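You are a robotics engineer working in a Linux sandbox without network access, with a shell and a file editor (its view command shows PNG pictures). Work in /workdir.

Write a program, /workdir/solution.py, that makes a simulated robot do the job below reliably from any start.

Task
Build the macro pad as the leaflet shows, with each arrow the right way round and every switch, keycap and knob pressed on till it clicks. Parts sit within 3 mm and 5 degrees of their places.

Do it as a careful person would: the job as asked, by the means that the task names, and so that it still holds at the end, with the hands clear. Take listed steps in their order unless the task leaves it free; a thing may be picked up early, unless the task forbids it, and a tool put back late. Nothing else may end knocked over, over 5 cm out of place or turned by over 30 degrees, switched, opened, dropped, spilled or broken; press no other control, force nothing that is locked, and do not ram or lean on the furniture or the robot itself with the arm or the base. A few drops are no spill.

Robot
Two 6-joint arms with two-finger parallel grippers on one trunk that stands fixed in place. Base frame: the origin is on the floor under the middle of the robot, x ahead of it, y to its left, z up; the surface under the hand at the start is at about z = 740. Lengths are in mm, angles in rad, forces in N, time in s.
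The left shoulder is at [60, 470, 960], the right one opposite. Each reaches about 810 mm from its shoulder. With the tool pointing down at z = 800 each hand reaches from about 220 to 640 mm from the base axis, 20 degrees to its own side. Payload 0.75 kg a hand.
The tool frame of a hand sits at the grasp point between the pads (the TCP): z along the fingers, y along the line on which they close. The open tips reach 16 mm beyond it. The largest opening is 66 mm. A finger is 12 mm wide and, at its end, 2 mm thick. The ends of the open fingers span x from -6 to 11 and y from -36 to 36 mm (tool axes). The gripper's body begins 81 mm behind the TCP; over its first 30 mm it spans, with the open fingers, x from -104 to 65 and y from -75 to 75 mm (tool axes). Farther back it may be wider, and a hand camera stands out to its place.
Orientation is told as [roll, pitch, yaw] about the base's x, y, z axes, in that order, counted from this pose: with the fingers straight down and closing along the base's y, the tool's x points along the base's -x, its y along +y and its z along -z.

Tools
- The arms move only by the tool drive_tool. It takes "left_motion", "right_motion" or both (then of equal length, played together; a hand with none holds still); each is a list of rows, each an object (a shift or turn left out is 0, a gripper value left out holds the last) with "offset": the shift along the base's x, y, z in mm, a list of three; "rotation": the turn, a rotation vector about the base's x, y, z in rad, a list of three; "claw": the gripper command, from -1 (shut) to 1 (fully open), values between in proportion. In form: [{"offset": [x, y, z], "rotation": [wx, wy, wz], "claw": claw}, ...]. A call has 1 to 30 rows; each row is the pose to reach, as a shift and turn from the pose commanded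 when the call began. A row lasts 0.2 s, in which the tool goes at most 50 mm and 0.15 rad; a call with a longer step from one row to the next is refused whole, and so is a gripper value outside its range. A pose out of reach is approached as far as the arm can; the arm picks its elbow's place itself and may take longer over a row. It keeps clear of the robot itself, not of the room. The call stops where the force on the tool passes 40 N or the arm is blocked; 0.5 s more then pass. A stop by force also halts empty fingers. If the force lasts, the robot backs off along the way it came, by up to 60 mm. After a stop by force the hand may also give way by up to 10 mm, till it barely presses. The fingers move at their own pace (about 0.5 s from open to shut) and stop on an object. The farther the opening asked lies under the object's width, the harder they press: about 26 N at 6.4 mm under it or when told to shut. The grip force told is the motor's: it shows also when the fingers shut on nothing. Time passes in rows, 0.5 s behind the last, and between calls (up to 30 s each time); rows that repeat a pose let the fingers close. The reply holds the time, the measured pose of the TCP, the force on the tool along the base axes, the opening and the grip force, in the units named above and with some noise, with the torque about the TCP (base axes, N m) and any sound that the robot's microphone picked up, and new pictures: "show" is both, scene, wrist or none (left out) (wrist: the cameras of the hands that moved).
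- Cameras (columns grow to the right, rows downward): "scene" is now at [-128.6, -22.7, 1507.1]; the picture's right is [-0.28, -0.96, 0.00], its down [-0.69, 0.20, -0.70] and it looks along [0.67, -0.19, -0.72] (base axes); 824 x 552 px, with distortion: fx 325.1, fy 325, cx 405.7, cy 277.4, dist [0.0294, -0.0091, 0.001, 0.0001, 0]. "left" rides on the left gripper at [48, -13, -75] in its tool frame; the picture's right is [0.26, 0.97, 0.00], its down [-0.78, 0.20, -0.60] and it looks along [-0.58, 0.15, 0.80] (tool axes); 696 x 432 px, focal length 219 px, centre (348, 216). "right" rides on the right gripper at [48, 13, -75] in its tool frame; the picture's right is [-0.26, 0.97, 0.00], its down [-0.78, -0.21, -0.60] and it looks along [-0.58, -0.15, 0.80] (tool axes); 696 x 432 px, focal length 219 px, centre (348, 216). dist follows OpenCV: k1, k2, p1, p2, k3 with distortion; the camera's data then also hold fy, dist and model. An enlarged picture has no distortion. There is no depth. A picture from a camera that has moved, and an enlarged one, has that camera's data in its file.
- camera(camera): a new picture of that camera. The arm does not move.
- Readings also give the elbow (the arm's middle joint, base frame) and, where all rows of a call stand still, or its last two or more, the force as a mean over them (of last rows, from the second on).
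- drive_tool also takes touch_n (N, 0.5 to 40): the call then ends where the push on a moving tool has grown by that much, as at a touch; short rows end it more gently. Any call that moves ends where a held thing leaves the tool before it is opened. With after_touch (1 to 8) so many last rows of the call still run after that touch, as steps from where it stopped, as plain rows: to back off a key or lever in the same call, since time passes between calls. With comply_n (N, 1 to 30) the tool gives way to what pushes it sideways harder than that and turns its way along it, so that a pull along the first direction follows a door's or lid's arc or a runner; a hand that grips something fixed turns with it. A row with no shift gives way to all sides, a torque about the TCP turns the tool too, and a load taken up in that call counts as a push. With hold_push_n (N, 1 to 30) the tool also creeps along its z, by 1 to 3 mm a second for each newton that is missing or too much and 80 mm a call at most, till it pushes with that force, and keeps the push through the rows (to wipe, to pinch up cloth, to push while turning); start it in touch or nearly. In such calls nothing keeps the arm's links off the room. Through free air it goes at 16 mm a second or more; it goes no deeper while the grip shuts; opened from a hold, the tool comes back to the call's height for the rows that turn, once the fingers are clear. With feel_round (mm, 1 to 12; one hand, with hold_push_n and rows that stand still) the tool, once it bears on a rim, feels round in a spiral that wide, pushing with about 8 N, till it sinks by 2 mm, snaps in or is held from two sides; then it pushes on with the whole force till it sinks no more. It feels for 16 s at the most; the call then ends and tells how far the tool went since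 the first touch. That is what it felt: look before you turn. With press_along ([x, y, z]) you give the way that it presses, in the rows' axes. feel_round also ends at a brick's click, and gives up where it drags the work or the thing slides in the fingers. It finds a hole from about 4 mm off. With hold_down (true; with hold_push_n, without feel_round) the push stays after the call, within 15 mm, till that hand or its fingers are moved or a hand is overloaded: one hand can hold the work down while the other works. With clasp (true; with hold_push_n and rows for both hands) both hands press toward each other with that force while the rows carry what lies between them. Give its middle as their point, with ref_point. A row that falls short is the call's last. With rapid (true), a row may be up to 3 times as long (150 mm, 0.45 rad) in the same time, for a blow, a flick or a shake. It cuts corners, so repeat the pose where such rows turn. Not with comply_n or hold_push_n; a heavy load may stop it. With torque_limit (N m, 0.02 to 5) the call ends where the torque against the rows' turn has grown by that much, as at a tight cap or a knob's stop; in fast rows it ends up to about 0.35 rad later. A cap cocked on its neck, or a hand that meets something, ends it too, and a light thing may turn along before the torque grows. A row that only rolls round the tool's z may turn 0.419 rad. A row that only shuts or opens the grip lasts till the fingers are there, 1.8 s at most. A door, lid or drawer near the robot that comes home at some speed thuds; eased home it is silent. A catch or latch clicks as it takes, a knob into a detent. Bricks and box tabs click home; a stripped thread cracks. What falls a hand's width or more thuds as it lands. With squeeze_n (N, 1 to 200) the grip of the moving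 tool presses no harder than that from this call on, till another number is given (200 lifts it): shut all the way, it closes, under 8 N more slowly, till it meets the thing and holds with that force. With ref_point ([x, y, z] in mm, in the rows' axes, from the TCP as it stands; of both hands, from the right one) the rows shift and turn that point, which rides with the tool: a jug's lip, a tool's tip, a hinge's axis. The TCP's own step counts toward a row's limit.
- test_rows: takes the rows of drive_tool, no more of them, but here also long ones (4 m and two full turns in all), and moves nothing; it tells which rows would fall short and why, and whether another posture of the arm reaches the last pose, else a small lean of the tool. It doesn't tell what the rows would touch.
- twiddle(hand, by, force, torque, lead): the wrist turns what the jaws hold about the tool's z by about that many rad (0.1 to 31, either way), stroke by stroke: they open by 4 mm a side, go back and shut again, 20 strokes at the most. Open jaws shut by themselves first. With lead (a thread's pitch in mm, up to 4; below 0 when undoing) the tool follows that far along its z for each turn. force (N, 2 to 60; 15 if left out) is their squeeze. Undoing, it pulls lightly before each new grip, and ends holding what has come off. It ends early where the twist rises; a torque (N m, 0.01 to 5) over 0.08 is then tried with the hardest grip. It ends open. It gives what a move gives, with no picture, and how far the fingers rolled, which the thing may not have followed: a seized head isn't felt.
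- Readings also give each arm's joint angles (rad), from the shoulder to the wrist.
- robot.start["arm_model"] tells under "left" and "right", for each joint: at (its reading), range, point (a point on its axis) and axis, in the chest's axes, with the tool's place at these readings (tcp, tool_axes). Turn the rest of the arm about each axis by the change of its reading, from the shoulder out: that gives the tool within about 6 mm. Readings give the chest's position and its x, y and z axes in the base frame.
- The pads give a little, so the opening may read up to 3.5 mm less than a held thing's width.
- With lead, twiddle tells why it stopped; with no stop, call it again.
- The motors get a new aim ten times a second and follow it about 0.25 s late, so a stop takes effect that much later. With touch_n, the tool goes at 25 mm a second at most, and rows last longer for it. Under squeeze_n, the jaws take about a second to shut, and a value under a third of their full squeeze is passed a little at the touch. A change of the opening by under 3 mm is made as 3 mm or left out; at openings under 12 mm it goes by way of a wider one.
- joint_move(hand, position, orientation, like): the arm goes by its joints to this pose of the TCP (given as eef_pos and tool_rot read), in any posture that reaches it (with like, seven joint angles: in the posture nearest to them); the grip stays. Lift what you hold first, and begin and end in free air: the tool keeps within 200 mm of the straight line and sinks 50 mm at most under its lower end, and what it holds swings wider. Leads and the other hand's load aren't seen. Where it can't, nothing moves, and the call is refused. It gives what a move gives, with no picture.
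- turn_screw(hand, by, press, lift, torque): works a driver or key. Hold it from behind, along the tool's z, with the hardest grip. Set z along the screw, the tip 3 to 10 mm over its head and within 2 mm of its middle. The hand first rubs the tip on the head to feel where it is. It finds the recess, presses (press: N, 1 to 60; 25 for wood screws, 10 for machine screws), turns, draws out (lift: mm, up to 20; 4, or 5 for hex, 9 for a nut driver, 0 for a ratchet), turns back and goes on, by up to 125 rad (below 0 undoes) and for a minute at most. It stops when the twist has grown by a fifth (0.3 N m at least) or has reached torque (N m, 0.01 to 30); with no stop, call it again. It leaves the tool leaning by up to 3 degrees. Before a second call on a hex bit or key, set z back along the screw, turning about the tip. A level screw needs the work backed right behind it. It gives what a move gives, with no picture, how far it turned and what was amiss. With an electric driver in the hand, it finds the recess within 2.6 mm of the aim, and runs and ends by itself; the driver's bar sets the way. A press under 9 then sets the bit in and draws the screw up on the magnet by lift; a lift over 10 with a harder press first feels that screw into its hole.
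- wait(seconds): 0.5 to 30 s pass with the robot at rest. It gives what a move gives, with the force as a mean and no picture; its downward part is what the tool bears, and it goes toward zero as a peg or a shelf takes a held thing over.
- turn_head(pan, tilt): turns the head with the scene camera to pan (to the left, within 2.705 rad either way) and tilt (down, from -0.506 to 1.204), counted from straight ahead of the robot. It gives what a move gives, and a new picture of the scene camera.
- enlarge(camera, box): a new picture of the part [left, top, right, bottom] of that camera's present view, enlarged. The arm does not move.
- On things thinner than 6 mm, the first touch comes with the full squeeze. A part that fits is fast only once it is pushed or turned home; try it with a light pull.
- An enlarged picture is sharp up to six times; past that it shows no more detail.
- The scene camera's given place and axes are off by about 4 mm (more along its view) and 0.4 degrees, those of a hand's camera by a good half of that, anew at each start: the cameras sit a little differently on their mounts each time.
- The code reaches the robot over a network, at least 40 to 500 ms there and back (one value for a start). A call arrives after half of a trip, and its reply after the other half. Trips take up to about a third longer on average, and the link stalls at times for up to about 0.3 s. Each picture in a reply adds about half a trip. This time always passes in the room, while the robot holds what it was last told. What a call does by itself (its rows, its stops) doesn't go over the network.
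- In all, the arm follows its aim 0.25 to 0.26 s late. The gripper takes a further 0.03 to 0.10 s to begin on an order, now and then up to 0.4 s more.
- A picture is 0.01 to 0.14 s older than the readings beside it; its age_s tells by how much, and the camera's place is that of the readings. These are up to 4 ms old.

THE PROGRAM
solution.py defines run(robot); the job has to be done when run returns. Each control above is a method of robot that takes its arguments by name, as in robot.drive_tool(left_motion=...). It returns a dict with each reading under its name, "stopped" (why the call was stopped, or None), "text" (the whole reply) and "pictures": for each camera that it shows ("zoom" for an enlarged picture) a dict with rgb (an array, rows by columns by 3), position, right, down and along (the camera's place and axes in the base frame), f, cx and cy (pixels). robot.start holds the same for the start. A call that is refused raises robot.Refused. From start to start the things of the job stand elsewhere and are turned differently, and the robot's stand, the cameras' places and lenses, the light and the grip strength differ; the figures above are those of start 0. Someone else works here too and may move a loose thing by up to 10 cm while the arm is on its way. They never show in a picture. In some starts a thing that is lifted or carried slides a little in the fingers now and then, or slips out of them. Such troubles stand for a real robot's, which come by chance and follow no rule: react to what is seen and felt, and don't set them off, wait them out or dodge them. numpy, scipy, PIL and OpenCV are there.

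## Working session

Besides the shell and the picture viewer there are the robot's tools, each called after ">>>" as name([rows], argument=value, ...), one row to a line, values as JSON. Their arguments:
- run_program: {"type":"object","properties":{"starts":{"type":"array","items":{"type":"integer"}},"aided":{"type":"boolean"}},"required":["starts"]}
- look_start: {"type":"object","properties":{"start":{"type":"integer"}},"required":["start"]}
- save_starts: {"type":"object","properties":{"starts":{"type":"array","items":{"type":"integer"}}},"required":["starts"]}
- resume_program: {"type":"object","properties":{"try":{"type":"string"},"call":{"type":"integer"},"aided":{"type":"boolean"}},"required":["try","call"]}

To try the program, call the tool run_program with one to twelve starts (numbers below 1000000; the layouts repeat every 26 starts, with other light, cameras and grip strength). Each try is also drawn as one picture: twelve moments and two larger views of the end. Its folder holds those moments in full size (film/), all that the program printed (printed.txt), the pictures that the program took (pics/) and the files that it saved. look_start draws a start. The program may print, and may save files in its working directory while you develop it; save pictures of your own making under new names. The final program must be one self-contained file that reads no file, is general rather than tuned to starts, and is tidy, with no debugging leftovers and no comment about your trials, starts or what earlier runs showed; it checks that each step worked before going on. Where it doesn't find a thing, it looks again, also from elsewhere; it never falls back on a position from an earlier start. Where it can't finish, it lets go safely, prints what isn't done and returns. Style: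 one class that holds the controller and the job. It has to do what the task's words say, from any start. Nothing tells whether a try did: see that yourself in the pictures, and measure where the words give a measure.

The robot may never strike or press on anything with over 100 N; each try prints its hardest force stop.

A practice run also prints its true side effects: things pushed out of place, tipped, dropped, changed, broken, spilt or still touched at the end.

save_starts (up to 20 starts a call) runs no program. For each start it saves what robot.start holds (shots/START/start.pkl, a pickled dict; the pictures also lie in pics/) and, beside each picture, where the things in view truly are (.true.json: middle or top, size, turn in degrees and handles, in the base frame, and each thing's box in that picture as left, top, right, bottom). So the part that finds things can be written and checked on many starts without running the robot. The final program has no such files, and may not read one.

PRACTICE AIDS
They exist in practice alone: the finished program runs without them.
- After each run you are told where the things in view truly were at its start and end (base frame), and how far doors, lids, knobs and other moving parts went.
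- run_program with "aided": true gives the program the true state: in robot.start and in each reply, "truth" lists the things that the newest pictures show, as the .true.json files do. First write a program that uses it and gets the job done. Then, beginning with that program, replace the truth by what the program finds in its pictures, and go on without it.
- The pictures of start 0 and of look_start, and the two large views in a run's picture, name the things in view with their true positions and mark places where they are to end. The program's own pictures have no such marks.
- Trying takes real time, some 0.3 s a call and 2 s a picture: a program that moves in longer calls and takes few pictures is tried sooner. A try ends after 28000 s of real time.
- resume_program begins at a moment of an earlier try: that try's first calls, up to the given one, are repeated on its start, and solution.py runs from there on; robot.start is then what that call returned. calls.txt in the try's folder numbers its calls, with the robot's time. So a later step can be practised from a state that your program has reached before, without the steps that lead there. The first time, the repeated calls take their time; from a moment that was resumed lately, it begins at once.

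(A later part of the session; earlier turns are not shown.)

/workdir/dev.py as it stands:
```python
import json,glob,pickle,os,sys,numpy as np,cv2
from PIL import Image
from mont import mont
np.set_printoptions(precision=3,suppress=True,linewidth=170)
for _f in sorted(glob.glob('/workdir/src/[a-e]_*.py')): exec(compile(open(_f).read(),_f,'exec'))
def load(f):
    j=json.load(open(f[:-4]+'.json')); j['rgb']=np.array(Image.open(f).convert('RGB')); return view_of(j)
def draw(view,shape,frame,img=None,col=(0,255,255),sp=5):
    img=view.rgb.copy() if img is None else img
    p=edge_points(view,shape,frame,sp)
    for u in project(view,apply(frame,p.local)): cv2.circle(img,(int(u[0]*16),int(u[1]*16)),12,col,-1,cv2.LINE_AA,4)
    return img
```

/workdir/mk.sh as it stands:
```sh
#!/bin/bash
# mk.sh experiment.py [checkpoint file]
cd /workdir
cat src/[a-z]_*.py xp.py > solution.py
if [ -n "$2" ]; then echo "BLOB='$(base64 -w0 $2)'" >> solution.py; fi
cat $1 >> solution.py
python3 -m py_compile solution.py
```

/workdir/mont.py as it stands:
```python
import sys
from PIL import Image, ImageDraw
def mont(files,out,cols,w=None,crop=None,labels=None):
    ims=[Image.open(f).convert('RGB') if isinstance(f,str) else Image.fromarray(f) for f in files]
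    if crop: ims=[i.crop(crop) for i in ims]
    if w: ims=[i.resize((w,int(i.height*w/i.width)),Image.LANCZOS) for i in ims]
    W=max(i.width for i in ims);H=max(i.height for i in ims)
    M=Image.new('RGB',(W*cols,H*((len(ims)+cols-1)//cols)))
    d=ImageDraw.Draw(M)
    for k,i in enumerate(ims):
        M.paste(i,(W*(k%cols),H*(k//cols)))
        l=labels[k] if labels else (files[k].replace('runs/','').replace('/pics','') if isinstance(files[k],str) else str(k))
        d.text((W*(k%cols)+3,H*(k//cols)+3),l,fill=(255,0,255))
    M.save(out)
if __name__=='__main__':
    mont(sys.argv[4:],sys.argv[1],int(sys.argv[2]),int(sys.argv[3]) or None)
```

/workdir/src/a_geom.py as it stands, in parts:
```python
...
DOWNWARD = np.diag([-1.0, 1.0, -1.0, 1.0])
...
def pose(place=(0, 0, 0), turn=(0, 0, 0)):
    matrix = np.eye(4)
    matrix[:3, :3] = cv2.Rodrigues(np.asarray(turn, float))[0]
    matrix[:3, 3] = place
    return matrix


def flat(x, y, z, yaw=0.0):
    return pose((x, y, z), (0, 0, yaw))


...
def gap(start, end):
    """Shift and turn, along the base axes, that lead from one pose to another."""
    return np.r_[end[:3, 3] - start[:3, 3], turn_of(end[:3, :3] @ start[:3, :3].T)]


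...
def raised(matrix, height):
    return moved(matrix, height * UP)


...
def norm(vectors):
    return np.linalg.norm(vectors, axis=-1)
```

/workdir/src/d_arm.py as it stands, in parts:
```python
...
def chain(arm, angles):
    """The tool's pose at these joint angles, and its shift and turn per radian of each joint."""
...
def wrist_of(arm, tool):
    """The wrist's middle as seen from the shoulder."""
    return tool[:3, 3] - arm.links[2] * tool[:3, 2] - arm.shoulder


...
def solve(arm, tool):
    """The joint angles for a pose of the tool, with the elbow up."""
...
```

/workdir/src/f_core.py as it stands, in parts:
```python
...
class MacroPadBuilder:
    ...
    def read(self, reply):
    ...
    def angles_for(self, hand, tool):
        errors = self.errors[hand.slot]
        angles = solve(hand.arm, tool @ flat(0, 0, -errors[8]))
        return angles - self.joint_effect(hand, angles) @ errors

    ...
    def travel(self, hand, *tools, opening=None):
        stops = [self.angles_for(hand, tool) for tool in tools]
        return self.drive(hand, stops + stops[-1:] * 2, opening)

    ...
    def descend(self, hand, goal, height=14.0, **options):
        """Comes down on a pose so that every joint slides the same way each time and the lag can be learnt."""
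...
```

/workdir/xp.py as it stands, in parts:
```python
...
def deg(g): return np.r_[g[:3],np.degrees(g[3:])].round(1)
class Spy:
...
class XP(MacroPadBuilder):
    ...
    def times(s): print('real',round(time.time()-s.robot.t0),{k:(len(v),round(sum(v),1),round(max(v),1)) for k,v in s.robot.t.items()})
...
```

View /workdir/tmp/m.png

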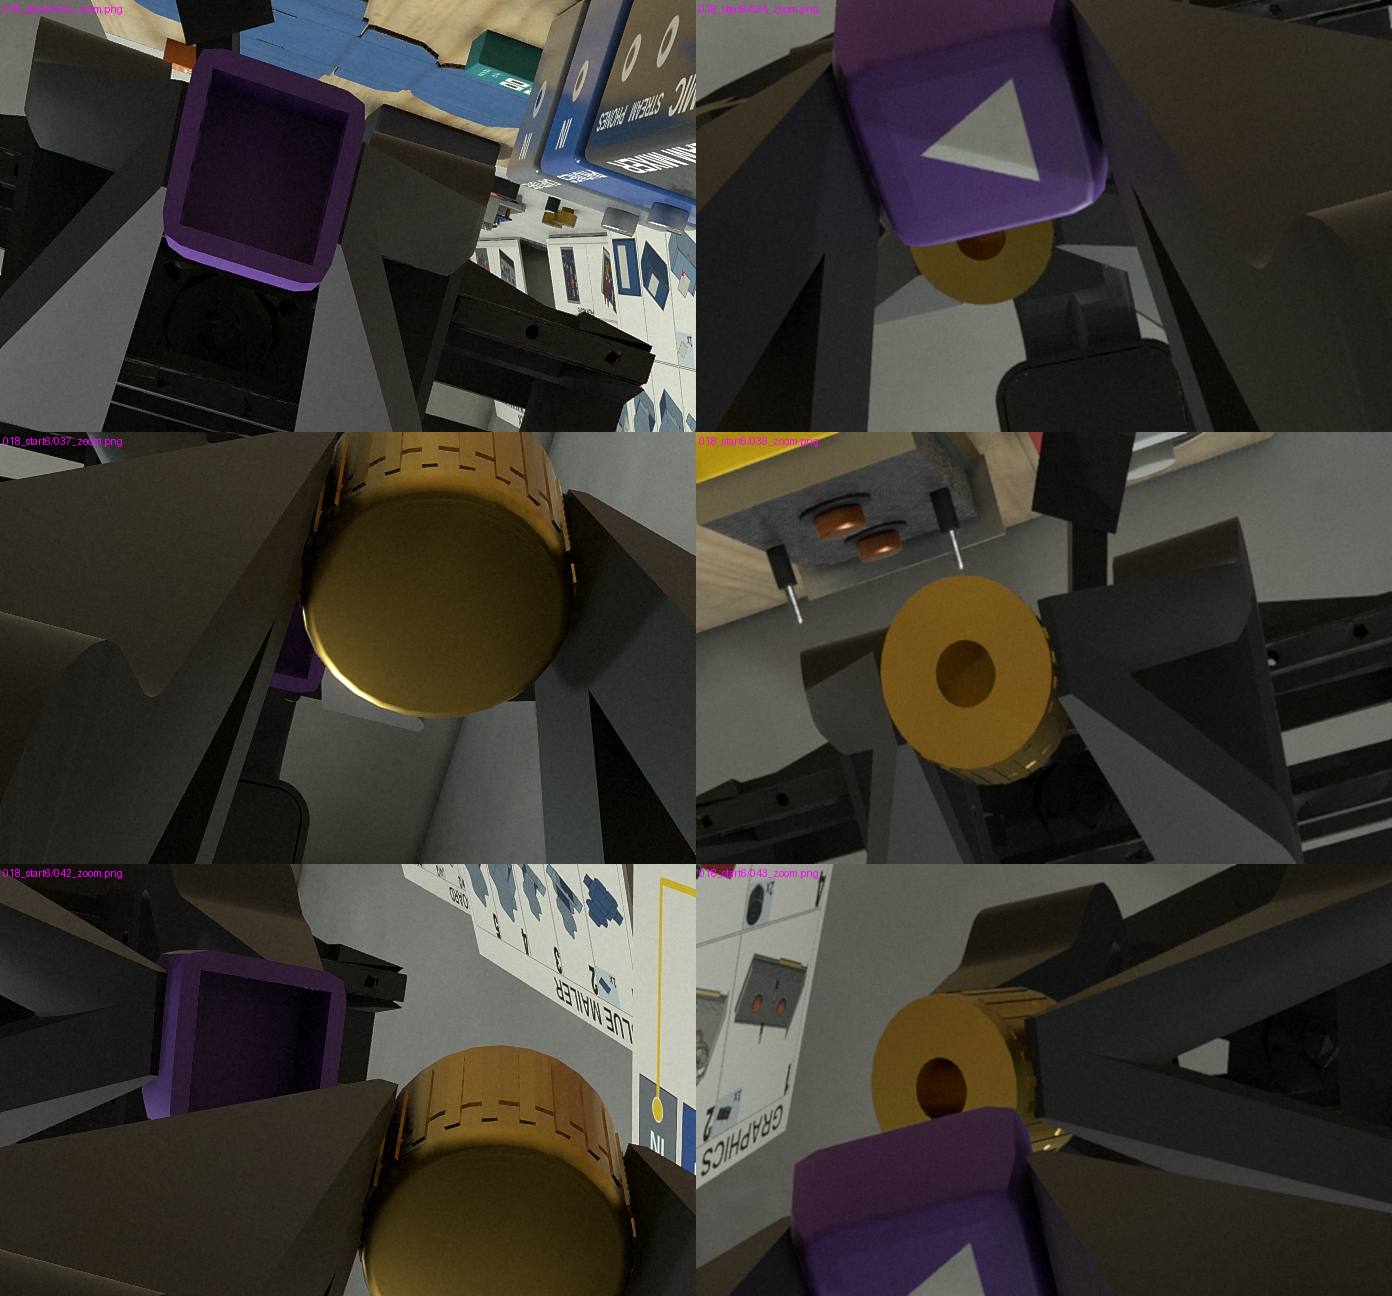

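```bash
cd /workdir && cut -c1-330 runs/017_start7/printed.txt; cut -c1-330 runs/017_start0/printed.txt; python3 mont.py tmp/m.png 2 696 $(ls runs/017_start7/pics/*zoom.png | tail -7 | head -3) $(ls runs/017_start0/pics/*zoom.png | tail -7 | head -3)
```

```text
cost 48.498838327794 left green -0.15 mode 0
   fit 4 0.86 510 [ 1.2 -1.4  1.5 -0.2 -0.1  0.1] sd [16.9 16.6 13.   2.5  2.5  4.3]
   fit 6 0.69 231 [-1.7  0.9  0.3  0.1  0.2  0.4] sd [3.2 3.1 2.5 0.4 0.6 1.5]
[9] 18s at False [ 0.9  1.4 -3.3 -0.1 -0.2  0. ] F [-3.9  3.9  1.9] o 32.1 | 
   fit 12 0.66 232 [ 1.8 -0.6  0.1 -0.2  0.2 -1.3] sd [2.  2.  0.3 1.7 1.7 1.7]
   hold change [-1.6  1.   0.1  0.4 -0.   1.2]
hold vs plan [-1.8 -0.5 -3.4  0.5  0.2  1.1]
   fit 14 0.64 357 [ 0.9 -0.3 -2.2 -0.2  0.1  0.2] sd [2.7 2.5 1.  0.4 0.4 1.4]
[17] 32s over True [ 0.2 -0.4  7.7  0.  -0.1 -0.3] F [-0.3  0.7  1.3] o 17.4 | 
[18] 34s push4 [ 1.6 -1.7  2.8 -0.3 -0.5 -0.3] F [-2.6  2.1  6.9] o 17.4 | 
[19] 35s push10 [ 3.5 -3.   2.8 -0.5 -0.7 -0.3] F [-2.6  3.3  9.7] o 17.4 | 
[20] 37s push20 [ 5.9 -4.9  2.  -1.  -1.3 -0.4] F [-3.7  3.7 18.4] o 17.4 | 
   fit 23 0.6 349 [ 3.1 -2.6 -0.4  0.1  0.   0.6] sd [2.1 2.1 0.6 0.3 0.4 2.9]
[27] 48s over False [-1.   1.5  3.3  0.3  0.4 -0.1] F [-2.7  1.4  3.4] o 17.4 | 
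[28] 66s feel [-0.5  0.4  3.  -0.1 -0.4 -1.2] F [ 1.2 -0.4  8.4] o 17.4 | the left tool went since the first touch: [-0.3, -0.7, 0.0]
   fit 31 0.58 355 [ 0.2  0.6 -0.1 -0.   0.   0.4] sd [2.1 2.1 0.5 0.3 0.3 2.9]
[35] 77s over False [-0.5  1.8  6.4  0.2  0.2  0. ] F [-2.2  1.7  0.2] o 17.4 | 
[36] 79s push4 [ 0.9  0.6  3.1 -0.1 -0.2 -0.1] F [-2.1  2.2  8.6] o 17.4 | 
[37] 81s push10 [ 2.3 -0.6  3.  -0.4 -0.5 -0.1] F [-0.9  0.5 11.1] o 17.4 | 
[38] 82s push20 [ 5.1 -2.5  2.5 -0.9 -1.2 -0.2] F [-3.3  2.3 19.4] o 17.4 | 
   fit 41 0.35 266 [ 6.5 -3.9  0.2  0.1  0.1 -5.2] sd [2.1 2.1 0.5 0.3 0.3 2.9]
real 163 {'drive_tool': (32, 144.3, 38.9), 'enlarge': (12, 16.1, 2.0)}
cost 5.477290466077577 right yellow 0 mode 0
   fit 4 0.84 669 [ 1.5  9.9  0.8  1.5 -1.  -1.6] sd [16.  16.5 10.9  2.5  2.6  4.3]
   fit 6 0.6 228 [-2.4 -1.5 -0.6 -0.3  0.7  0.2] sd [2.7 3.1 1.5 0.5 0.6 1.6]
[9] 16s at True [ 0.8  0.2 -1.1 -0.1  0.   0.2] F [-3.8 -1.2  1.2] o 32.0 | 
   fit 12 0.57 259 [-0.5 -0.3  0.5  0.8  0.9  0.6] sd [2.  2.  0.3 1.7 1.7 1.7]
   hold change [ 0.6 -0.1 -0.5 -1.1  0.6 -0.7]
hold vs plan [ 2.1  0.1 -1.7 -1.2  0.7 -0.4]
   fit 15 0.64 367 [-2.1  1.1  0.5  0.3 -0.4 -0.2] sd [2.5 2.5 0.9 0.4 0.4 1.4]
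[19] 34s over False [ 0.7  0.1  6.6  0.  -0.  -0.1] F [-1.4 -1.7 -0.3] o 17.2 | 
[20] 35s push4 [ 1.6  1.1  0.9  0.1 -0.2 -0.1] F [-3.7 -4.2  9.3] o 17.2 | 
[21] 37s push10 [ 2.8  2.8  1.   0.5 -0.6 -0.1] F [-1.6 -2.7 10.8] o 17.2 | 
[22] 38s push20 [ 5.3  5.3 -0.2  1.1 -1.1 -0.1] F [-3.4 -4.9 19.2] o 17.3 | 
   fit 25 0.1 367 [-4.7 -2.9 -0.   0.  -0.  -1.7] sd [2.1 2.1 0.5 0.4 0.4 2.9]
[29] 49s over False [ 0.6 -1.7  3.8 -0.3  0.2 -0.3] F [-3.8 -3.3  8.8] o 17.2 | 
[30] 66s feel [ 0.5 -2.1  3.9  0.6 -0.5 -0.8] F [4.8 6.4 9.6] o 17.2 | the right tool went since the first touch: [0.1, -0.6, 0.1]
   fit 33 0.06 351 [-3.5  8.1  0.1  0.  -0.  -2.1] sd [2.9 2.9 0.5 0.4 0.4 4.1]
[37] 76s over False [-1.2 -1.2  7.3 -0.1  0.2 -0.2] F [-2.7 -2.7  1.9] o 17.2 | 
[38] 78s push4 [-0.5 -0.4 -6.3  0.1  0.  -0.2] F [-1.1 -1.9  0.6] o 17.2 | 
[39] 79s push10 [  1.5   2.  -11.2   0.6  -0.5   0. ] F [-3.8 -5.2 12. ] o 17.2 | 
[40] 81s push20 [  3.3   4.  -11.4   1.   -0.9   0. ] F [-5.9 -6.5 20.5] o 17.2 | 
   fit 43 0.18 265 [ 0.1  0.2 -0.4 -0.1  0.  -0.1] sd [3.5 3.5 0.6 0.4 0.4 5. ]
!!STOP 45 stopped in row 3 (right hand): the force on the tool passed its limit at 47 N (the readings are from after the
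real 152 {'drive_tool': (34, 137.6, 35.7), 'enlarge': (12, 12.7, 1.7)}
```

View /workdir/tmp/m.png

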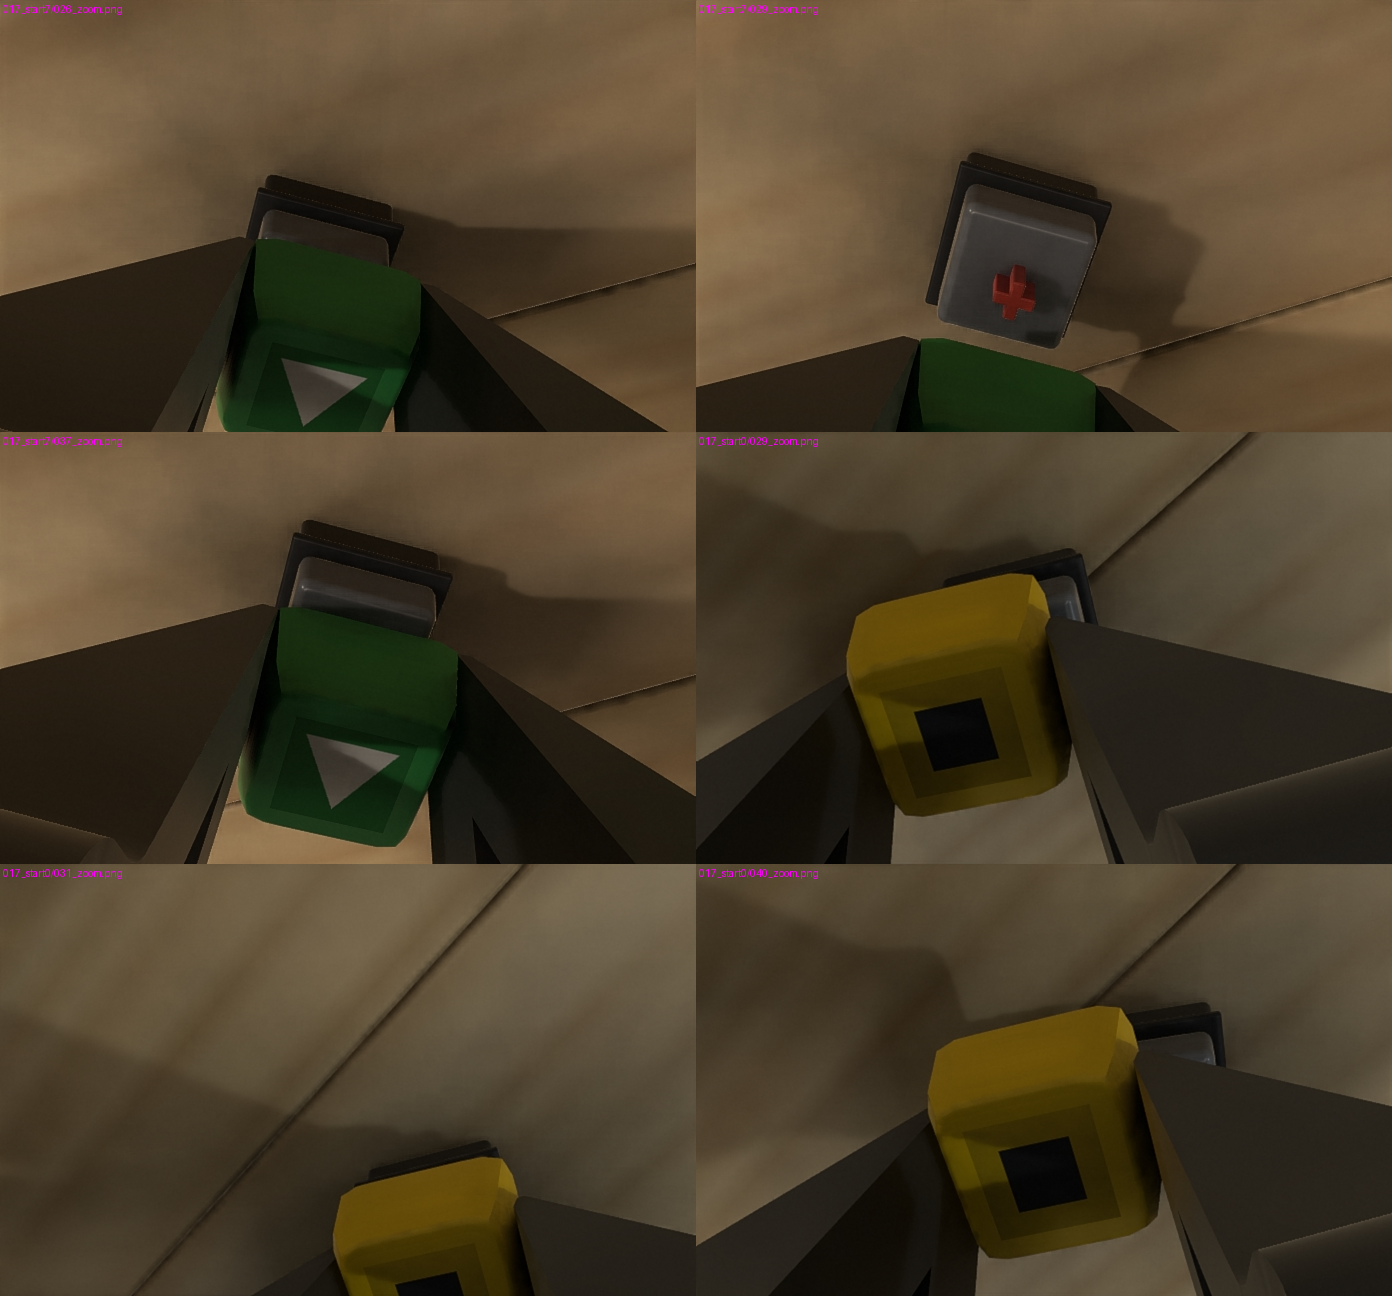

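```bash
cd /workdir
python3 mont.py tmp/m.png 2 824 runs/005_start{2,3,4,5}/pics/004_zoom.png 2>/dev/null || ls runs
```

```text
(no output)
```

View /workdir/tmp/m.png

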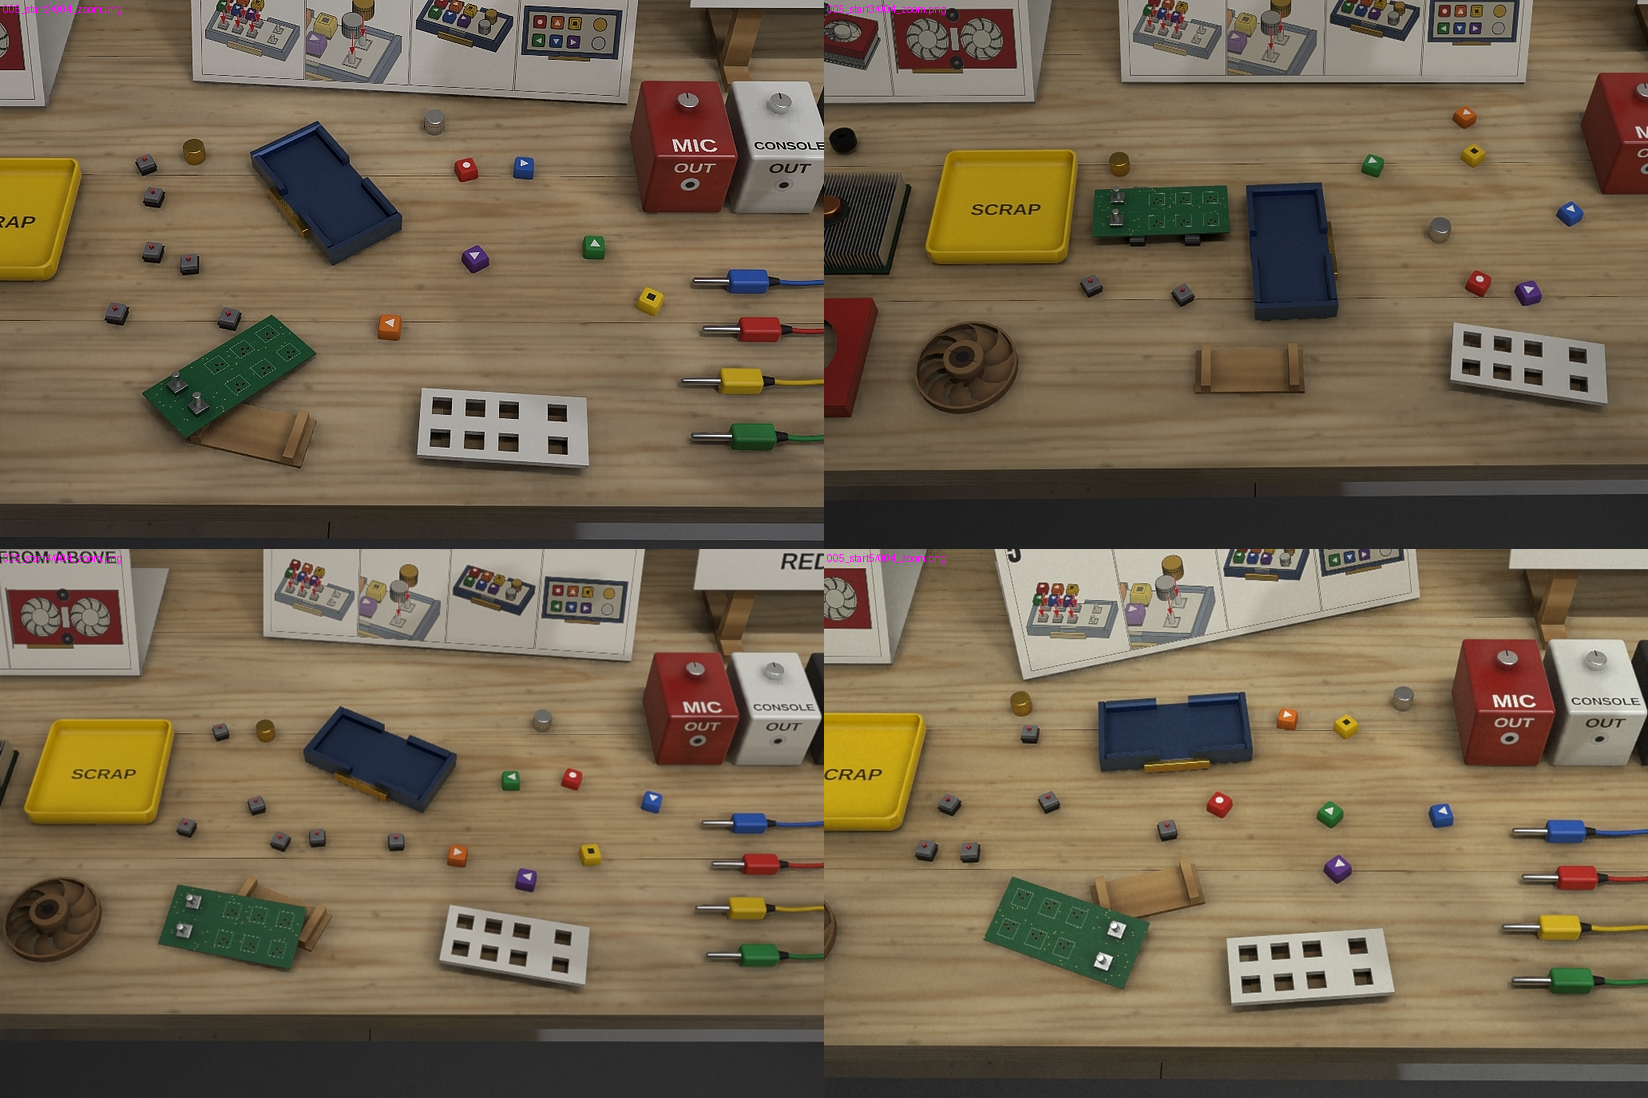

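```bash
cd /workdir && cat > e10.py <<'EOF'
def run(robot):
    s=XP(Spy(robot));L,R=s.hands
    seed=int(abs(robot.start['left_eef_pos'][0])*10);rng=np.random.default_rng(seed)
    h=s.hands[seed%2];o=s.hands[1-seed%2];sg=1 if h is L else -1
    s.travel(o,flat(270,-430*sg,1000)@DOWNWARD)
    data=[(h.aim,h.angles,h.force,'start')]
    import json
    print(robot.test_rows(**{h.name+'_motion':[{'offset':[0,0,1]}]})['text'][:400])
    for i in range(14):
        while True:
            x,y=rng.uniform(300,580),sg*rng.uniform(-60,260)
            az=np.arctan2(y-470*sg,x-60);tilt=-rng.choice([0,0,.3,.6])
            T=flat(x,y,825,az+rng.uniform(-.5,.5)+(0 if tilt else rng.uniform(-1.5,1.5)))@pose(turn=(0,tilt,0))@DOWNWARD
            q=s.angles_for(h,T)
            if norm(wrist_of(h.arm,T))<580 and q[4]>.45: break
        s.travel(h,raised(T,50));data.append((h.aim,h.angles,h.force,'travel'))
        s.travel(h,raised(T,20));data.append((h.aim,h.angles,h.force,'down'))
        for k in range(2):
            _,miss=s.descend(h,T);data.append((h.aim,h.angles,h.force,'descend',q,h.lag))
            h.lag=h.lag+.85*miss
    T=flat(380,150*sg,900,-.7*sg)@DOWNWARD
    r=s.read(s.robot.joint_move(hand=h.name,position=[380,150*sg,900],orientation=[0,0,-.7*sg]));print(r['time_s'],r['text'][:300]);print(deg(gap(T,h.reading)))
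    h.aim=solve(h.arm,T);data.append((h.aim,h.angles,h.force,'jm'))
    s.travel(h,raised(T,40));data.append((h.aim,h.angles,h.force,'up'))
    s.travel(h,raised(T,0));data.append((h.aim,h.angles,h.force,'down'))
    pickle.dump((h.name,h.arm,data,s.robot.log),open('data.pkl','wb'))
    s.times()
EOF
./mk.sh e10.py
```

```text
(no output)
```

>>> run_program(starts=[1,2,4,9], aided=true)

```text
start 1: the program ran to its end; ended at 139 s after 64 calls; force stops 0; side effects: none; picture: runs/019_start1/film.png
truly, at the start (base frame, mm): macro pad case middle [466.0, 1.0, 750.0], turned -103.0 degrees; keypad circuit board middle [450.0, 195.0, 764.0], turned 175.0 degrees; switch plate middle [310.0, -56.0, 756.0], turned -80.0 degrees; red keycap middle [595.0, -95.0, 746.0], turned -78.0 degrees; key switch middle [398.0, 169.0, 748.0], turned -102.0 degrees; orange keycap middle [439.0, -133.0, 746.0], turned 65.0 degrees; yellow keycap middle [534.0, -134.0, 746.0], turned -127.0 degrees; key switch middle [447.0, 159.0, 748.0], turned -102.0 degrees; green keycap middle [482.0, -155.0, 746.0], turned 82.0 degrees; blue keycap middle [430.0, -197.0, 746.0], turned -130.0 degrees; key switch middle [496.0, 148.0, 748.0], turned -102.0 degrees; purple keycap middle [468.0, -238.0, 746.0], turned 141.0 degrees; gold knob middle [552.0, 70.0, 748.0], turned 70.0 degrees; silver knob middle [555.0, -88.0, 748.0], turned -60.0 degrees; board rest middle [330.0, 85.0, 747.0], turned -90.0 degrees; scorched fan middle [335.0, 320.0, 750.0], turned -90.0 degrees
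truly, at the end (base frame, mm): macro pad case middle [466.0, 1.0, 750.0], turned -103.0 degrees; keypad circuit board middle [450.0, 195.0, 764.0], turned 175.0 degrees; switch plate middle [310.0, -56.0, 756.0], turned -80.0 degrees; red keycap middle [595.0, -95.0, 746.0], turned -78.0 degrees; key switch middle [398.0, 169.0, 748.0], turned -102.0 degrees; orange keycap middle [439.0, -133.0, 746.0], turned 65.0 degrees; yellow keycap middle [534.0, -134.0, 746.0], turned -127.0 degrees; key switch middle [447.0, 159.0, 748.0], turned -102.0 degrees; green keycap middle [482.0, -155.0, 746.0], turned 82.0 degrees; blue keycap middle [430.0, -197.0, 746.0], turned -130.0 degrees; key switch middle [496.0, 148.0, 748.0], turned -102.0 degrees; purple keycap middle [468.0, -238.0, 746.0], turned 141.0 degrees; gold knob middle [552.0, 70.0, 748.0], turned 70.0 degrees; silver knob middle [555.0, -88.0, 748.0], turned -60.0 degrees; board rest middle [330.0, 85.0, 747.0], turned -90.0 degrees; scorched fan middle [335.0, 320.0, 750.0], turned -90.0 degrees
every row is in reach
136.0 time_s: 136.0
left_eef_pos: [377.8, 154.1, 893.7]
left_tool_rot: [0.004, 0.014, -0.696]
left_contact_force: [-2.6, 2.6, -0.6]
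left_moment: [-0.03, -0.11, -0.03]
left_opening: 66.0
left_finger_force: 0.1
left_joint angles: [0.784, 0.412, 0.0, 1.562, -0.002, 1.182, 0.087]
left_elbow: [183.9, 347.0, 12
[-2.2  4.1 -6.3  0.7  0.5  0.2]
real 163 {'drive_tool': (62, 160.2, 4.5), 'joint_move': (1, 2.2, 2.2)}

start 2: the program ran to its end; ended at 135 s after 62 calls; force stops 0; side effects: none; picture: runs/019_start2/film.png
truly, at the start (base frame, mm): macro pad case middle [535.0, 80.0, 750.0], turned -145.0 degrees; keypad circuit board middle [349.0, 139.0, 760.0], turned 133.0 degrees; switch plate middle [299.0, -68.0, 756.0], turned -94.0 degrees; key switch middle [407.0, 239.0, 748.0], turned -100.0 degrees; red keycap middle [568.0, -48.0, 746.0], turned -71.0 degrees; key switch middle [403.0, 147.0, 748.0], turned -104.0 degrees; orange keycap middle [396.0, 18.0, 746.0], turned -6.0 degrees; key switch middle [471.0, 220.0, 748.0], turned -97.0 degrees; yellow keycap middle [423.0, -195.0, 746.0], turned 60.0 degrees; key switch middle [458.0, 187.0, 748.0], turned -83.0 degrees; green keycap middle [479.0, -155.0, 746.0], turned 178.0 degrees; key switch middle [572.0, 242.0, 748.0], turned -61.0 degrees; blue keycap middle [571.0, -101.0, 746.0], turned -7.0 degrees; key switch middle [533.0, 229.0, 748.0], turned -100.0 degrees; purple keycap middle [466.0, -53.0, 746.0], turned -58.0 degrees; gold knob middle [586.0, 200.0, 748.0], turned -165.0 degrees
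truly, at the end (base frame, mm): macro pad case middle [535.0, 80.0, 750.0], turned -145.0 degrees; keypad circuit board middle [349.0, 139.0, 760.0], turned 133.0 degrees; switch plate middle [299.0, -68.0, 756.0], turned -94.0 degrees; key switch middle [407.0, 239.0, 748.0], turned -100.0 degrees; red keycap middle [568.0, -48.0, 746.0], turned -71.0 degrees; key switch middle [403.0, 147.0, 748.0], turned -104.0 degrees; orange keycap middle [396.0, 18.0, 746.0], turned -6.0 degrees; key switch middle [471.0, 220.0, 748.0], turned -97.0 degrees; yellow keycap middle [423.0, -195.0, 746.0], turned 60.0 degrees; key switch middle [458.0, 187.0, 748.0], turned -83.0 degrees; green keycap middle [479.0, -155.0, 746.0], turned 178.0 degrees; key switch middle [572.0, 242.0, 748.0], turned -61.0 degrees; blue keycap middle [571.0, -101.0, 746.0], turned -7.0 degrees; key switch middle [533.0, 229.0, 748.0], turned -100.0 degrees; purple keycap middle [466.0, -53.0, 746.0], turned -58.0 degrees; gold knob middle [586.0, 200.0, 748.0], turned -165.0 degrees
every row is in reach
131.6 time_s: 131.6
left_eef_pos: [270.0, 431.2, 1002.8]
left_tool_rot: [-0.01, -0.003, -0.002]
left_contact_force: [0.6, 0.5, 0.5]
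left_moment: [-0.01, -0.01, -0.02]
left_opening: 66.0
left_finger_force: 0.1
left_joint angles: [0.173, -0.471, 0.0, 2.215, 0.009, 1.393, 0.169]
left_elbow: [-21.9, 483.9, 12
[ -4.3  -3.1 -18.2  -1.5   1.5   0.2]
real 158 {'drive_tool': (60, 155.7, 5.1), 'joint_move': (1, 2.0, 2.0)}

start 4: the program ran to its end; ended at 154 s after 64 calls; force stops 0; side effects: none; picture: runs/019_start4/film.png
truly, at the start (base frame, mm): macro pad case middle [519.0, 32.0, 750.0], turned -119.0 degrees; keypad circuit board middle [322.0, 157.0, 760.0], turned 77.0 degrees; switch plate middle [302.0, -92.0, 756.0], turned -101.0 degrees; key switch middle [436.0, 215.0, 748.0], turned -108.0 degrees; red keycap middle [499.0, -164.0, 746.0], turned -112.0 degrees; key switch middle [420.0, 13.0, 748.0], turned -86.0 degrees; orange keycap middle [404.0, -45.0, 746.0], turned 170.0 degrees; key switch middle [420.0, 123.0, 748.0], turned -113.0 degrees; yellow keycap middle [406.0, -171.0, 746.0], turned 9.0 degrees; key switch middle [464.0, 151.0, 748.0], turned -70.0 degrees; green keycap middle [497.0, -102.0, 746.0], turned -89.0 degrees; key switch middle [562.0, 199.0, 748.0], turned -68.0 degrees; blue keycap middle [470.0, -240.0, 746.0], turned -110.0 degrees; key switch middle [424.0, 88.0, 748.0], turned -84.0 degrees; purple keycap middle [377.0, -108.0, 746.0], turned 75.0 degrees; gold knob middle [562.0, 152.0, 748.0], turned -19.0 degrees
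truly, at the end (base frame, mm): macro pad case middle [519.0, 32.0, 750.0], turned -119.0 degrees; keypad circuit board middle [322.0, 157.0, 760.0], turned 77.0 degrees; switch plate middle [302.0, -92.0, 756.0], turned -101.0 degrees; key switch middle [436.0, 215.0, 748.0], turned -108.0 degrees; red keycap middle [499.0, -164.0, 746.0], turned -112.0 degrees; key switch middle [420.0, 13.0, 748.0], turned -86.0 degrees; orange keycap middle [404.0, -45.0, 746.0], turned 170.0 degrees; key switch middle [420.0, 123.0, 748.0], turned -113.0 degrees; yellow keycap middle [406.0, -171.0, 746.0], turned 9.0 degrees; key switch middle [464.0, 151.0, 748.0], turned -70.0 degrees; green keycap middle [497.0, -102.0, 746.0], turned -89.0 degrees; key switch middle [562.0, 199.0, 748.0], turned -68.0 degrees; blue keycap middle [470.0, -240.0, 746.0], turned -110.0 degrees; key switch middle [424.0, 88.0, 748.0], turned -84.0 degrees; purple keycap middle [377.0, -108.0, 746.0], turned 75.0 degrees; gold knob middle [562.0, 152.0, 748.0], turned -19.0 degrees
every row is in reach
149.9 time_s: 149.9
left_eef_pos: [268.4, 427.2, 1004.2]
left_tool_rot: [-0.009, -0.005, 0.002]
left_contact_force: [0.8, 0.4, -0.1]
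left_moment: [0.02, 0.04, 0.01]
left_opening: 66.0
left_finger_force: 0.1
left_joint angles: [0.194, -0.475, 0.0, 2.213, 0.009, 1.396, 0.194]
left_elbow: [-23.0, 485.9, 1254
[ -2.5  -4.4 -17.4  -1.5   1.4  -0.1]
real 180 {'drive_tool': (62, 177.5, 5.8), 'joint_move': (1, 1.9, 1.9)}

start 9: the program ran to its end; ended at 120 s after 61 calls; force stops 0; side effects: none; picture: runs/019_start9/film.png
truly, at the start (base frame, mm): macro pad case middle [521.0, -11.0, 750.0], turned 76.0 degrees; keypad circuit board middle [366.0, 130.0, 762.0], turned -26.0 degrees; switch plate middle [330.0, -85.0, 756.0], turned -90.0 degrees; red keycap middle [418.0, -52.0, 746.0], turned -71.0 degrees; key switch middle [378.0, 92.0, 748.0], turned -93.0 degrees; orange keycap middle [477.0, -134.0, 746.0], turned -162.0 degrees; key switch middle [430.0, 142.0, 748.0], turned -92.0 degrees; yellow keycap middle [476.0, -222.0, 746.0], turned 152.0 degrees; key switch middle [428.0, 92.0, 748.0], turned -92.0 degrees; green keycap middle [384.0, 34.0, 746.0], turned 142.0 degrees; key switch middle [596.0, 184.0, 748.0], turned -97.0 degrees; blue keycap middle [523.0, -164.0, 746.0], turned -73.0 degrees; key switch middle [541.0, 151.0, 748.0], turned -55.0 degrees; purple keycap middle [322.0, -200.0, 746.0], turned -121.0 degrees; gold knob middle [586.0, 107.0, 748.0], turned 170.0 degrees; silver knob middle [626.0, -147.0, 748.0], turned -97.0 degrees
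truly, at the end (base frame, mm): macro pad case middle [521.0, -11.0, 750.0], turned 76.0 degrees; keypad circuit board middle [366.0, 130.0, 762.0], turned -26.0 degrees; switch plate middle [330.0, -85.0, 756.0], turned -90.0 degrees; red keycap middle [418.0, -52.0, 746.0], turned -71.0 degrees; key switch middle [378.0, 92.0, 748.0], turned -93.0 degrees; orange keycap middle [477.0, -134.0, 746.0], turned -162.0 degrees; key switch middle [430.0, 142.0, 748.0], turned -92.0 degrees; yellow keycap middle [476.0, -222.0, 746.0], turned 152.0 degrees; key switch middle [428.0, 92.0, 748.0], turned -92.0 degrees; green keycap middle [384.0, 34.0, 746.0], turned 142.0 degrees; key switch middle [596.0, 184.0, 748.0], turned -97.0 degrees; blue keycap middle [523.0, -164.0, 746.0], turned -73.0 degrees; key switch middle [541.0, 151.0, 748.0], turned -55.0 degrees; purple keycap middle [322.0, -200.0, 746.0], turned -121.0 degrees; gold knob middle [586.0, 107.0, 748.0], turned 170.0 degrees; silver knob middle [626.0, -147.0, 748.0], turned -97.0 degrees
every row is in reach
117.4 time_s: 117.4
left_eef_pos: [266.6, 430.7, 1003.4]
left_tool_rot: [-0.01, -0.004, -0.002]
left_contact_force: [0.1, 0.3, -0.2]
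left_moment: [0.01, 0.03, 0.0]
left_opening: 66.1
left_finger_force: 0.2
left_joint angles: [0.178, -0.482, 0.0, 2.222, 0.01, 1.396, 0.175]
left_elbow: [-25.0, 485.1, 1253.1
[ -0.5  -0.5 -13.3  -1.1   0.9  -0.1]
real 145 {'drive_tool': (59, 140.5, 5.7), 'joint_move': (1, 4.1, 4.1)}
```

```bash
cd /workdir && cat > tmp/an10.py <<'EOF'
exec(open('/workdir/dev.py').read())
import matplotlib
EOF
cat > tmp/an10.py <<'EOF'
exec(open('/workdir/dev.py').read())
for n in (1,2,4,9):
    name,arm,data,log=pickle.load(open(f'runs/019_start{n}/data.pkl','rb'))
    print(n,name)
    if n in(1,2):
      for i,d in enumerate(data[:25]):
        aim,q,F,tag=d[:4]
        J=chain(arm,q)[1]
        print(tag.ljust(8),((aim-q)*1000).round(0),'lev',J[2,1:5].round(0),'dq',((aim-data[i-1][0])*1000).round(0), gap(chain(arm,d[4])[0],chain(arm,q)[0])[:3].round(1) if tag=='descend' else '')
    for d in data[-3:]: print(d[3],((d[0]-d[1])*1000).round(0),d[2])
EOF
python3 tmp/an10.py; python3 -c "import matplotlib" 
```

```text
1 left
start    [-1.  1. -2.  1.  3.  1.] lev [-428. -295.   -1.    3.] dq [ -44. -158. -110.   -2.  281.  656.] 
travel   [ -0.  15. -18. -10.  12.   7.] lev [-537. -331.  -19.  -54.] dq [ 277.  303.  -13. -144. -577. -271.] 
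down     [ -0.  11. -11. -10.   8.  11.] lev [-538. -322.  -19.  -54.] dq [  0.  44.  31. -10. -75.  15.] 
descend  [  2.  15. -17.  -7.  12.   8.] lev [-533. -308.  -19.  -50.] dq [ -3.  48.  26. -15. -56.  18.] [-0.9  6.4 -7.8]
descend  [  2.  13. -11.  -6.   5.   9.] lev [-539. -313.  -20.  -51.] dq [  5.  -0. -23.   1.  17.   1.] [ 0.1  0.6 -0.5]
travel   [  8.  11. -23. -15.  16.  15.] lev [-584. -346.   -6.  -59.] dq [  30.   59. -306.  118.  211. -334.] 
down     [  7.   9.  -8. -16.   7.  16.] lev [-586. -341.   -6.  -59.] dq [  0.  37.  36.  -3. -73.   5.] 
descend  [  4.   4.   3. -22.  -6.  18.] lev [-587. -333.   -6.  -57.] dq [  2.  42.   6.  -8. -40.  -2.] [-0.4 -1.1 -1.7]
descend  [  5.  13. -15. -25.   7.  20.] lev [-585. -334.   -7.  -59.] dq [  2.  -8.  12. -14. -10.  19.] [-1.1  1.4 -0.2]
travel   [  1.  -9.  -0. -11.   1.  17.] lev [-377. -282.  -24.  -41.] dq [-383. -666.  925. -185. -203.  569.] 
down     [  2.  20.  -8. -17.   2.  24.] lev [-377. -270.  -22.  -44.] dq [ -0.  69.  32. -40. -97.  49.] 
descend  [ 2. 19. -8. -7.  8.  7.] lev [-381. -257.  -23.  -41.] dq [  5.  63.   3. -59. -58.  74.] [ 3.1 -2.2  4.5]
descend  [  3.  22.  -7. -11.   1.  14.] lev [-378. -252.  -22.  -39.] dq [ -3.   7.   3.  14.   2. -22.] [0.5 0.5 1.6]
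travel   [  8.   4.  -9. -28.  -5.  27.] lev [-540. -329.   25.  -50.] dq [  105.   318.  -770.   492.   393. -1335.] 
down     [  8.   1.  10. -28. -17.  29.] lev [-543. -322.   25.  -50.] dq [ -0.  44.  32.  10. -75. -15.] 
descend  [  7.   5.  -0. -32. -10.  31.] lev [-542. -310.   25.  -47.] dq [  3.  54.   8.  13. -45. -11.] [-3.5 -1.6 -6.3]
descend  [  2.   5.   0. -19. -10.  16.] lev [-543. -314.   19.  -51.] dq [  3. -14.   6. -32. -10.  27.] [-1.1 -0.7 -1.1]
travel   [ 11. -10.  -5. -21.   5.  20.] lev [-389. -250.    3.    2.] dq [ 107. -386.  421. -137.  237.  472.] 
down     [  8.  14.  -3. -20.  -2.  18.] lev [-391. -243.    3.   -2.] dq [ -0.  56.  33.   0. -89.  -0.] 
descend  [  9.  18.  -5. -26.  -1.  24.] lev [-392. -233.   -1.   -3.] dq [  2.  47.  17. -36. -67.  18.] [4.  1.5 3.7]
descend  [  4.  17.  -5. -16.  -4.  15.] lev [-390. -228.   -1.    1.] dq [ 5. 11. -5.  9.  8.  5.] [-0.   0.7  0.1]
travel   [  9.  13. -23. -23.  -6.  28.] lev [-502. -318.   22.  -49.] dq [ -77.   83. -329.  175.  -38. -483.] 
down     [  9.  18. -14. -23.  -6.  26.] lev [-506. -311.   21.  -51.] dq [ -0.  49.  30.  12. -78. -17.] 
descend  [  7.  11.  -2. -28. -13.  29.] lev [-508. -300.   21.  -49.] dq [  5.  53.  10.   8. -53.   3.] [-2.8 -0.9 -2.1]
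descend  [  6.  11.  -9. -31.  -0.  32.] lev [-509. -302.   18.  -52.] dq [  2.  -5.   2. -23.  -8.  11.] [-0.8 -0.3 -1.8]
jm [  2.  -3. -18.   3.   7.  -3.] [-2.6  2.6 -0.6]
up [  1. -27. -20.   2.   9.  -3.] [-0.1 -0.1 -1.7]
down [ 1. -5. -2.  1. -0. -2.] [-0.1  0.1  1.7]
2 right
start    [ 0.  1. -2.  0.  1.  0.] lev [-492. -292.    0.    4.] dq [ 309.  106. -649.    1.  560. 1004.] 
travel   [  6.  23. -24. -21.   8.  15.] lev [-553. -336.  -19.  -54.] dq [-255.  100.  417. -147. -806. -608.] 
down     [  5.  25. -25. -19.   7.  19.] lev [-553. -328.  -19.  -54.] dq [  0.  42.  33.  -9. -74.  14.] 
descend  [  5.  23. -23. -26.  10.  27.] lev [-550. -315.  -18.  -50.] dq [ -3.  46.  27. -15. -54.  17.] [-3.7 -6.2 -5.6]
descend  [  4.  20. -19. -23.  11.  25.] lev [-557. -320.  -21.  -52.] dq [  7.   7. -29. -15.  15.  17.] [ 0.2 -0.2 -1.4]
travel   [ 14. -14.  -8. -33.  -6.  35.] lev [-542. -328.    3.  -54.] dq [ 216. -145.   59.  171.   45. -486.] 
down     [ 13.  17.  -7. -34. -10.  34.] lev [-544. -327.    2.  -59.] dq [  0.  44.  32.  -1. -75.   1.] 
descend  [  6.  19. -16. -31.   2.  28.] lev [-546. -318.   -1.  -58.] dq [  4.  53.  -4. -24. -38.  12.] [-0.6 -0.6 -0.4]
descend  [  4.  23. -21. -34.   1.  29.] lev [-545. -319.   -1.  -58.] dq [ 1. -1.  2. -7. -7. 15.] [-1.9 -0.7  0.7]
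travel   [  9.  11. -20. -35. -12.  35.] lev [-649. -394.   22. -105.] dq [-320.  138. -367.  190.  -66. -319.] 
down     [ 10.  16. -18. -45.  -9.  47.] lev [-651. -390.   22. -106.] dq [  0.  41.  27.  13. -67. -17.] 
descend  [  6.  16. -22. -50.  -2.  46.] lev [-654. -385.   20. -106.] dq [  4.  54. -10.  -7. -40.  16.] [-2.8  0.9 -4.8]
descend  [  3.  14. -10. -38. -13.  37.] lev [-656. -388.   17. -108.] dq [  1.  -6.  -1. -28.  -3.  15.] [-0.1  1.5  1.5]
travel   [  6.  -6. -12. -22.   2.  19.] lev [-512. -319.  -15.  -51.] dq [ 251. -406.  465. -261.  257.  666.] 
down     [  6.  20.  -7. -25.  -3.  22.] lev [-515. -317.  -15.  -55.] dq [  0.  48.  30. -11. -77.  16.] 
descend  [  4.  23. -18. -33.   9.  36.] lev [-519. -310.  -19.  -56.] dq [  4.  50.   3. -64. -60.  64.] [3.7 1.1 3.8]
descend  [  7.  24. -16. -35.   1.  39.] lev [-516. -306.  -17.  -53.] dq [  0.   7.  -5.  19.  17. -14.] [ 1.6 -1.2  1.5]
travel   [  8.  -3. -14. -23.  10.  24.] lev [-478. -307.  -24.  -45.] dq [  30. -189.  115.  -24.   96.  193.] 
down     [  8.  24. -13. -24.   4.  28.] lev [-480. -302.  -23.  -48.] dq [  0.  52.  30. -19. -80.  26.] 
descend  [  2.  24. -16. -22.  10.  21.] lev [-484. -291.  -26.  -45.] dq [  7.  62.  -2. -50. -49.  59.] [0.3 2.3 0.8]
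descend  [  4.  23. -15. -24.  10.  25.] lev [-482. -289.  -25.  -44.] dq [ -4.  -0.   0.  11.   7. -15.] [ 0.6 -0.2 -0.2]
travel   [ 11.  -3.   7. -27. -34.  27.] lev [-365. -281.   25.  -40.] dq [ -362.  -433.   455.   512.   -52. -1426.] 
down     [ 13.  15.   9. -29. -40.  40.] lev [-366. -267.   24.  -41.] dq [   0.   72.   32.   40. -101.  -48.] 
descend  [ 13.  20.   2. -40. -36.  47.] lev [-367. -247.   22.  -36.] dq [  4.  76.   1.  28. -56. -30.] [-2.2  1.3  1.9]
descend  [ 16.  22.   2. -43. -40.  51.] lev [-368. -249.   19.  -42.] dq [  7.  -3.  14. -27. -39.  30.] [-0.  -0.4  1.1]
jm [ -2. -31. -16.  -0.   9.   2.] [ 0.3  0.2 -1.9]
up [ -1. -27. -17.   1.   6.   1.] [ 0.3  1.7 -0.8]
down [-2.  0. -9.  2.  4. -1.] [0.3 0.8 2.1]
4 right
jm [  2. -30. -14.   2.   8.  -1.] [ 0.8  0.4 -1.5]
up [  3. -28. -14.  -0.   5.   3.] [ 0.8  0.  -1.6]
down [ 1. -3. -3.  1. -2.  1.] [ 0.7 -0.3  0.7]
9 right
jm [ -1. -31.   2.   3.   3.  -3.] [ 1.9  3.4 -0.6]
up [ -1. -26. -22.   3.   2.  -4.] [ 0.  -0.2 -1.2]
down [-2. -1. -5.  3. -4. -5.] [0.9 1.  1.7]Traceback (most recent call last):
  File "<string>", line 1, in <module>
    import matplotlib
ModuleNotFoundError: No module named 'matplotlib'
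```

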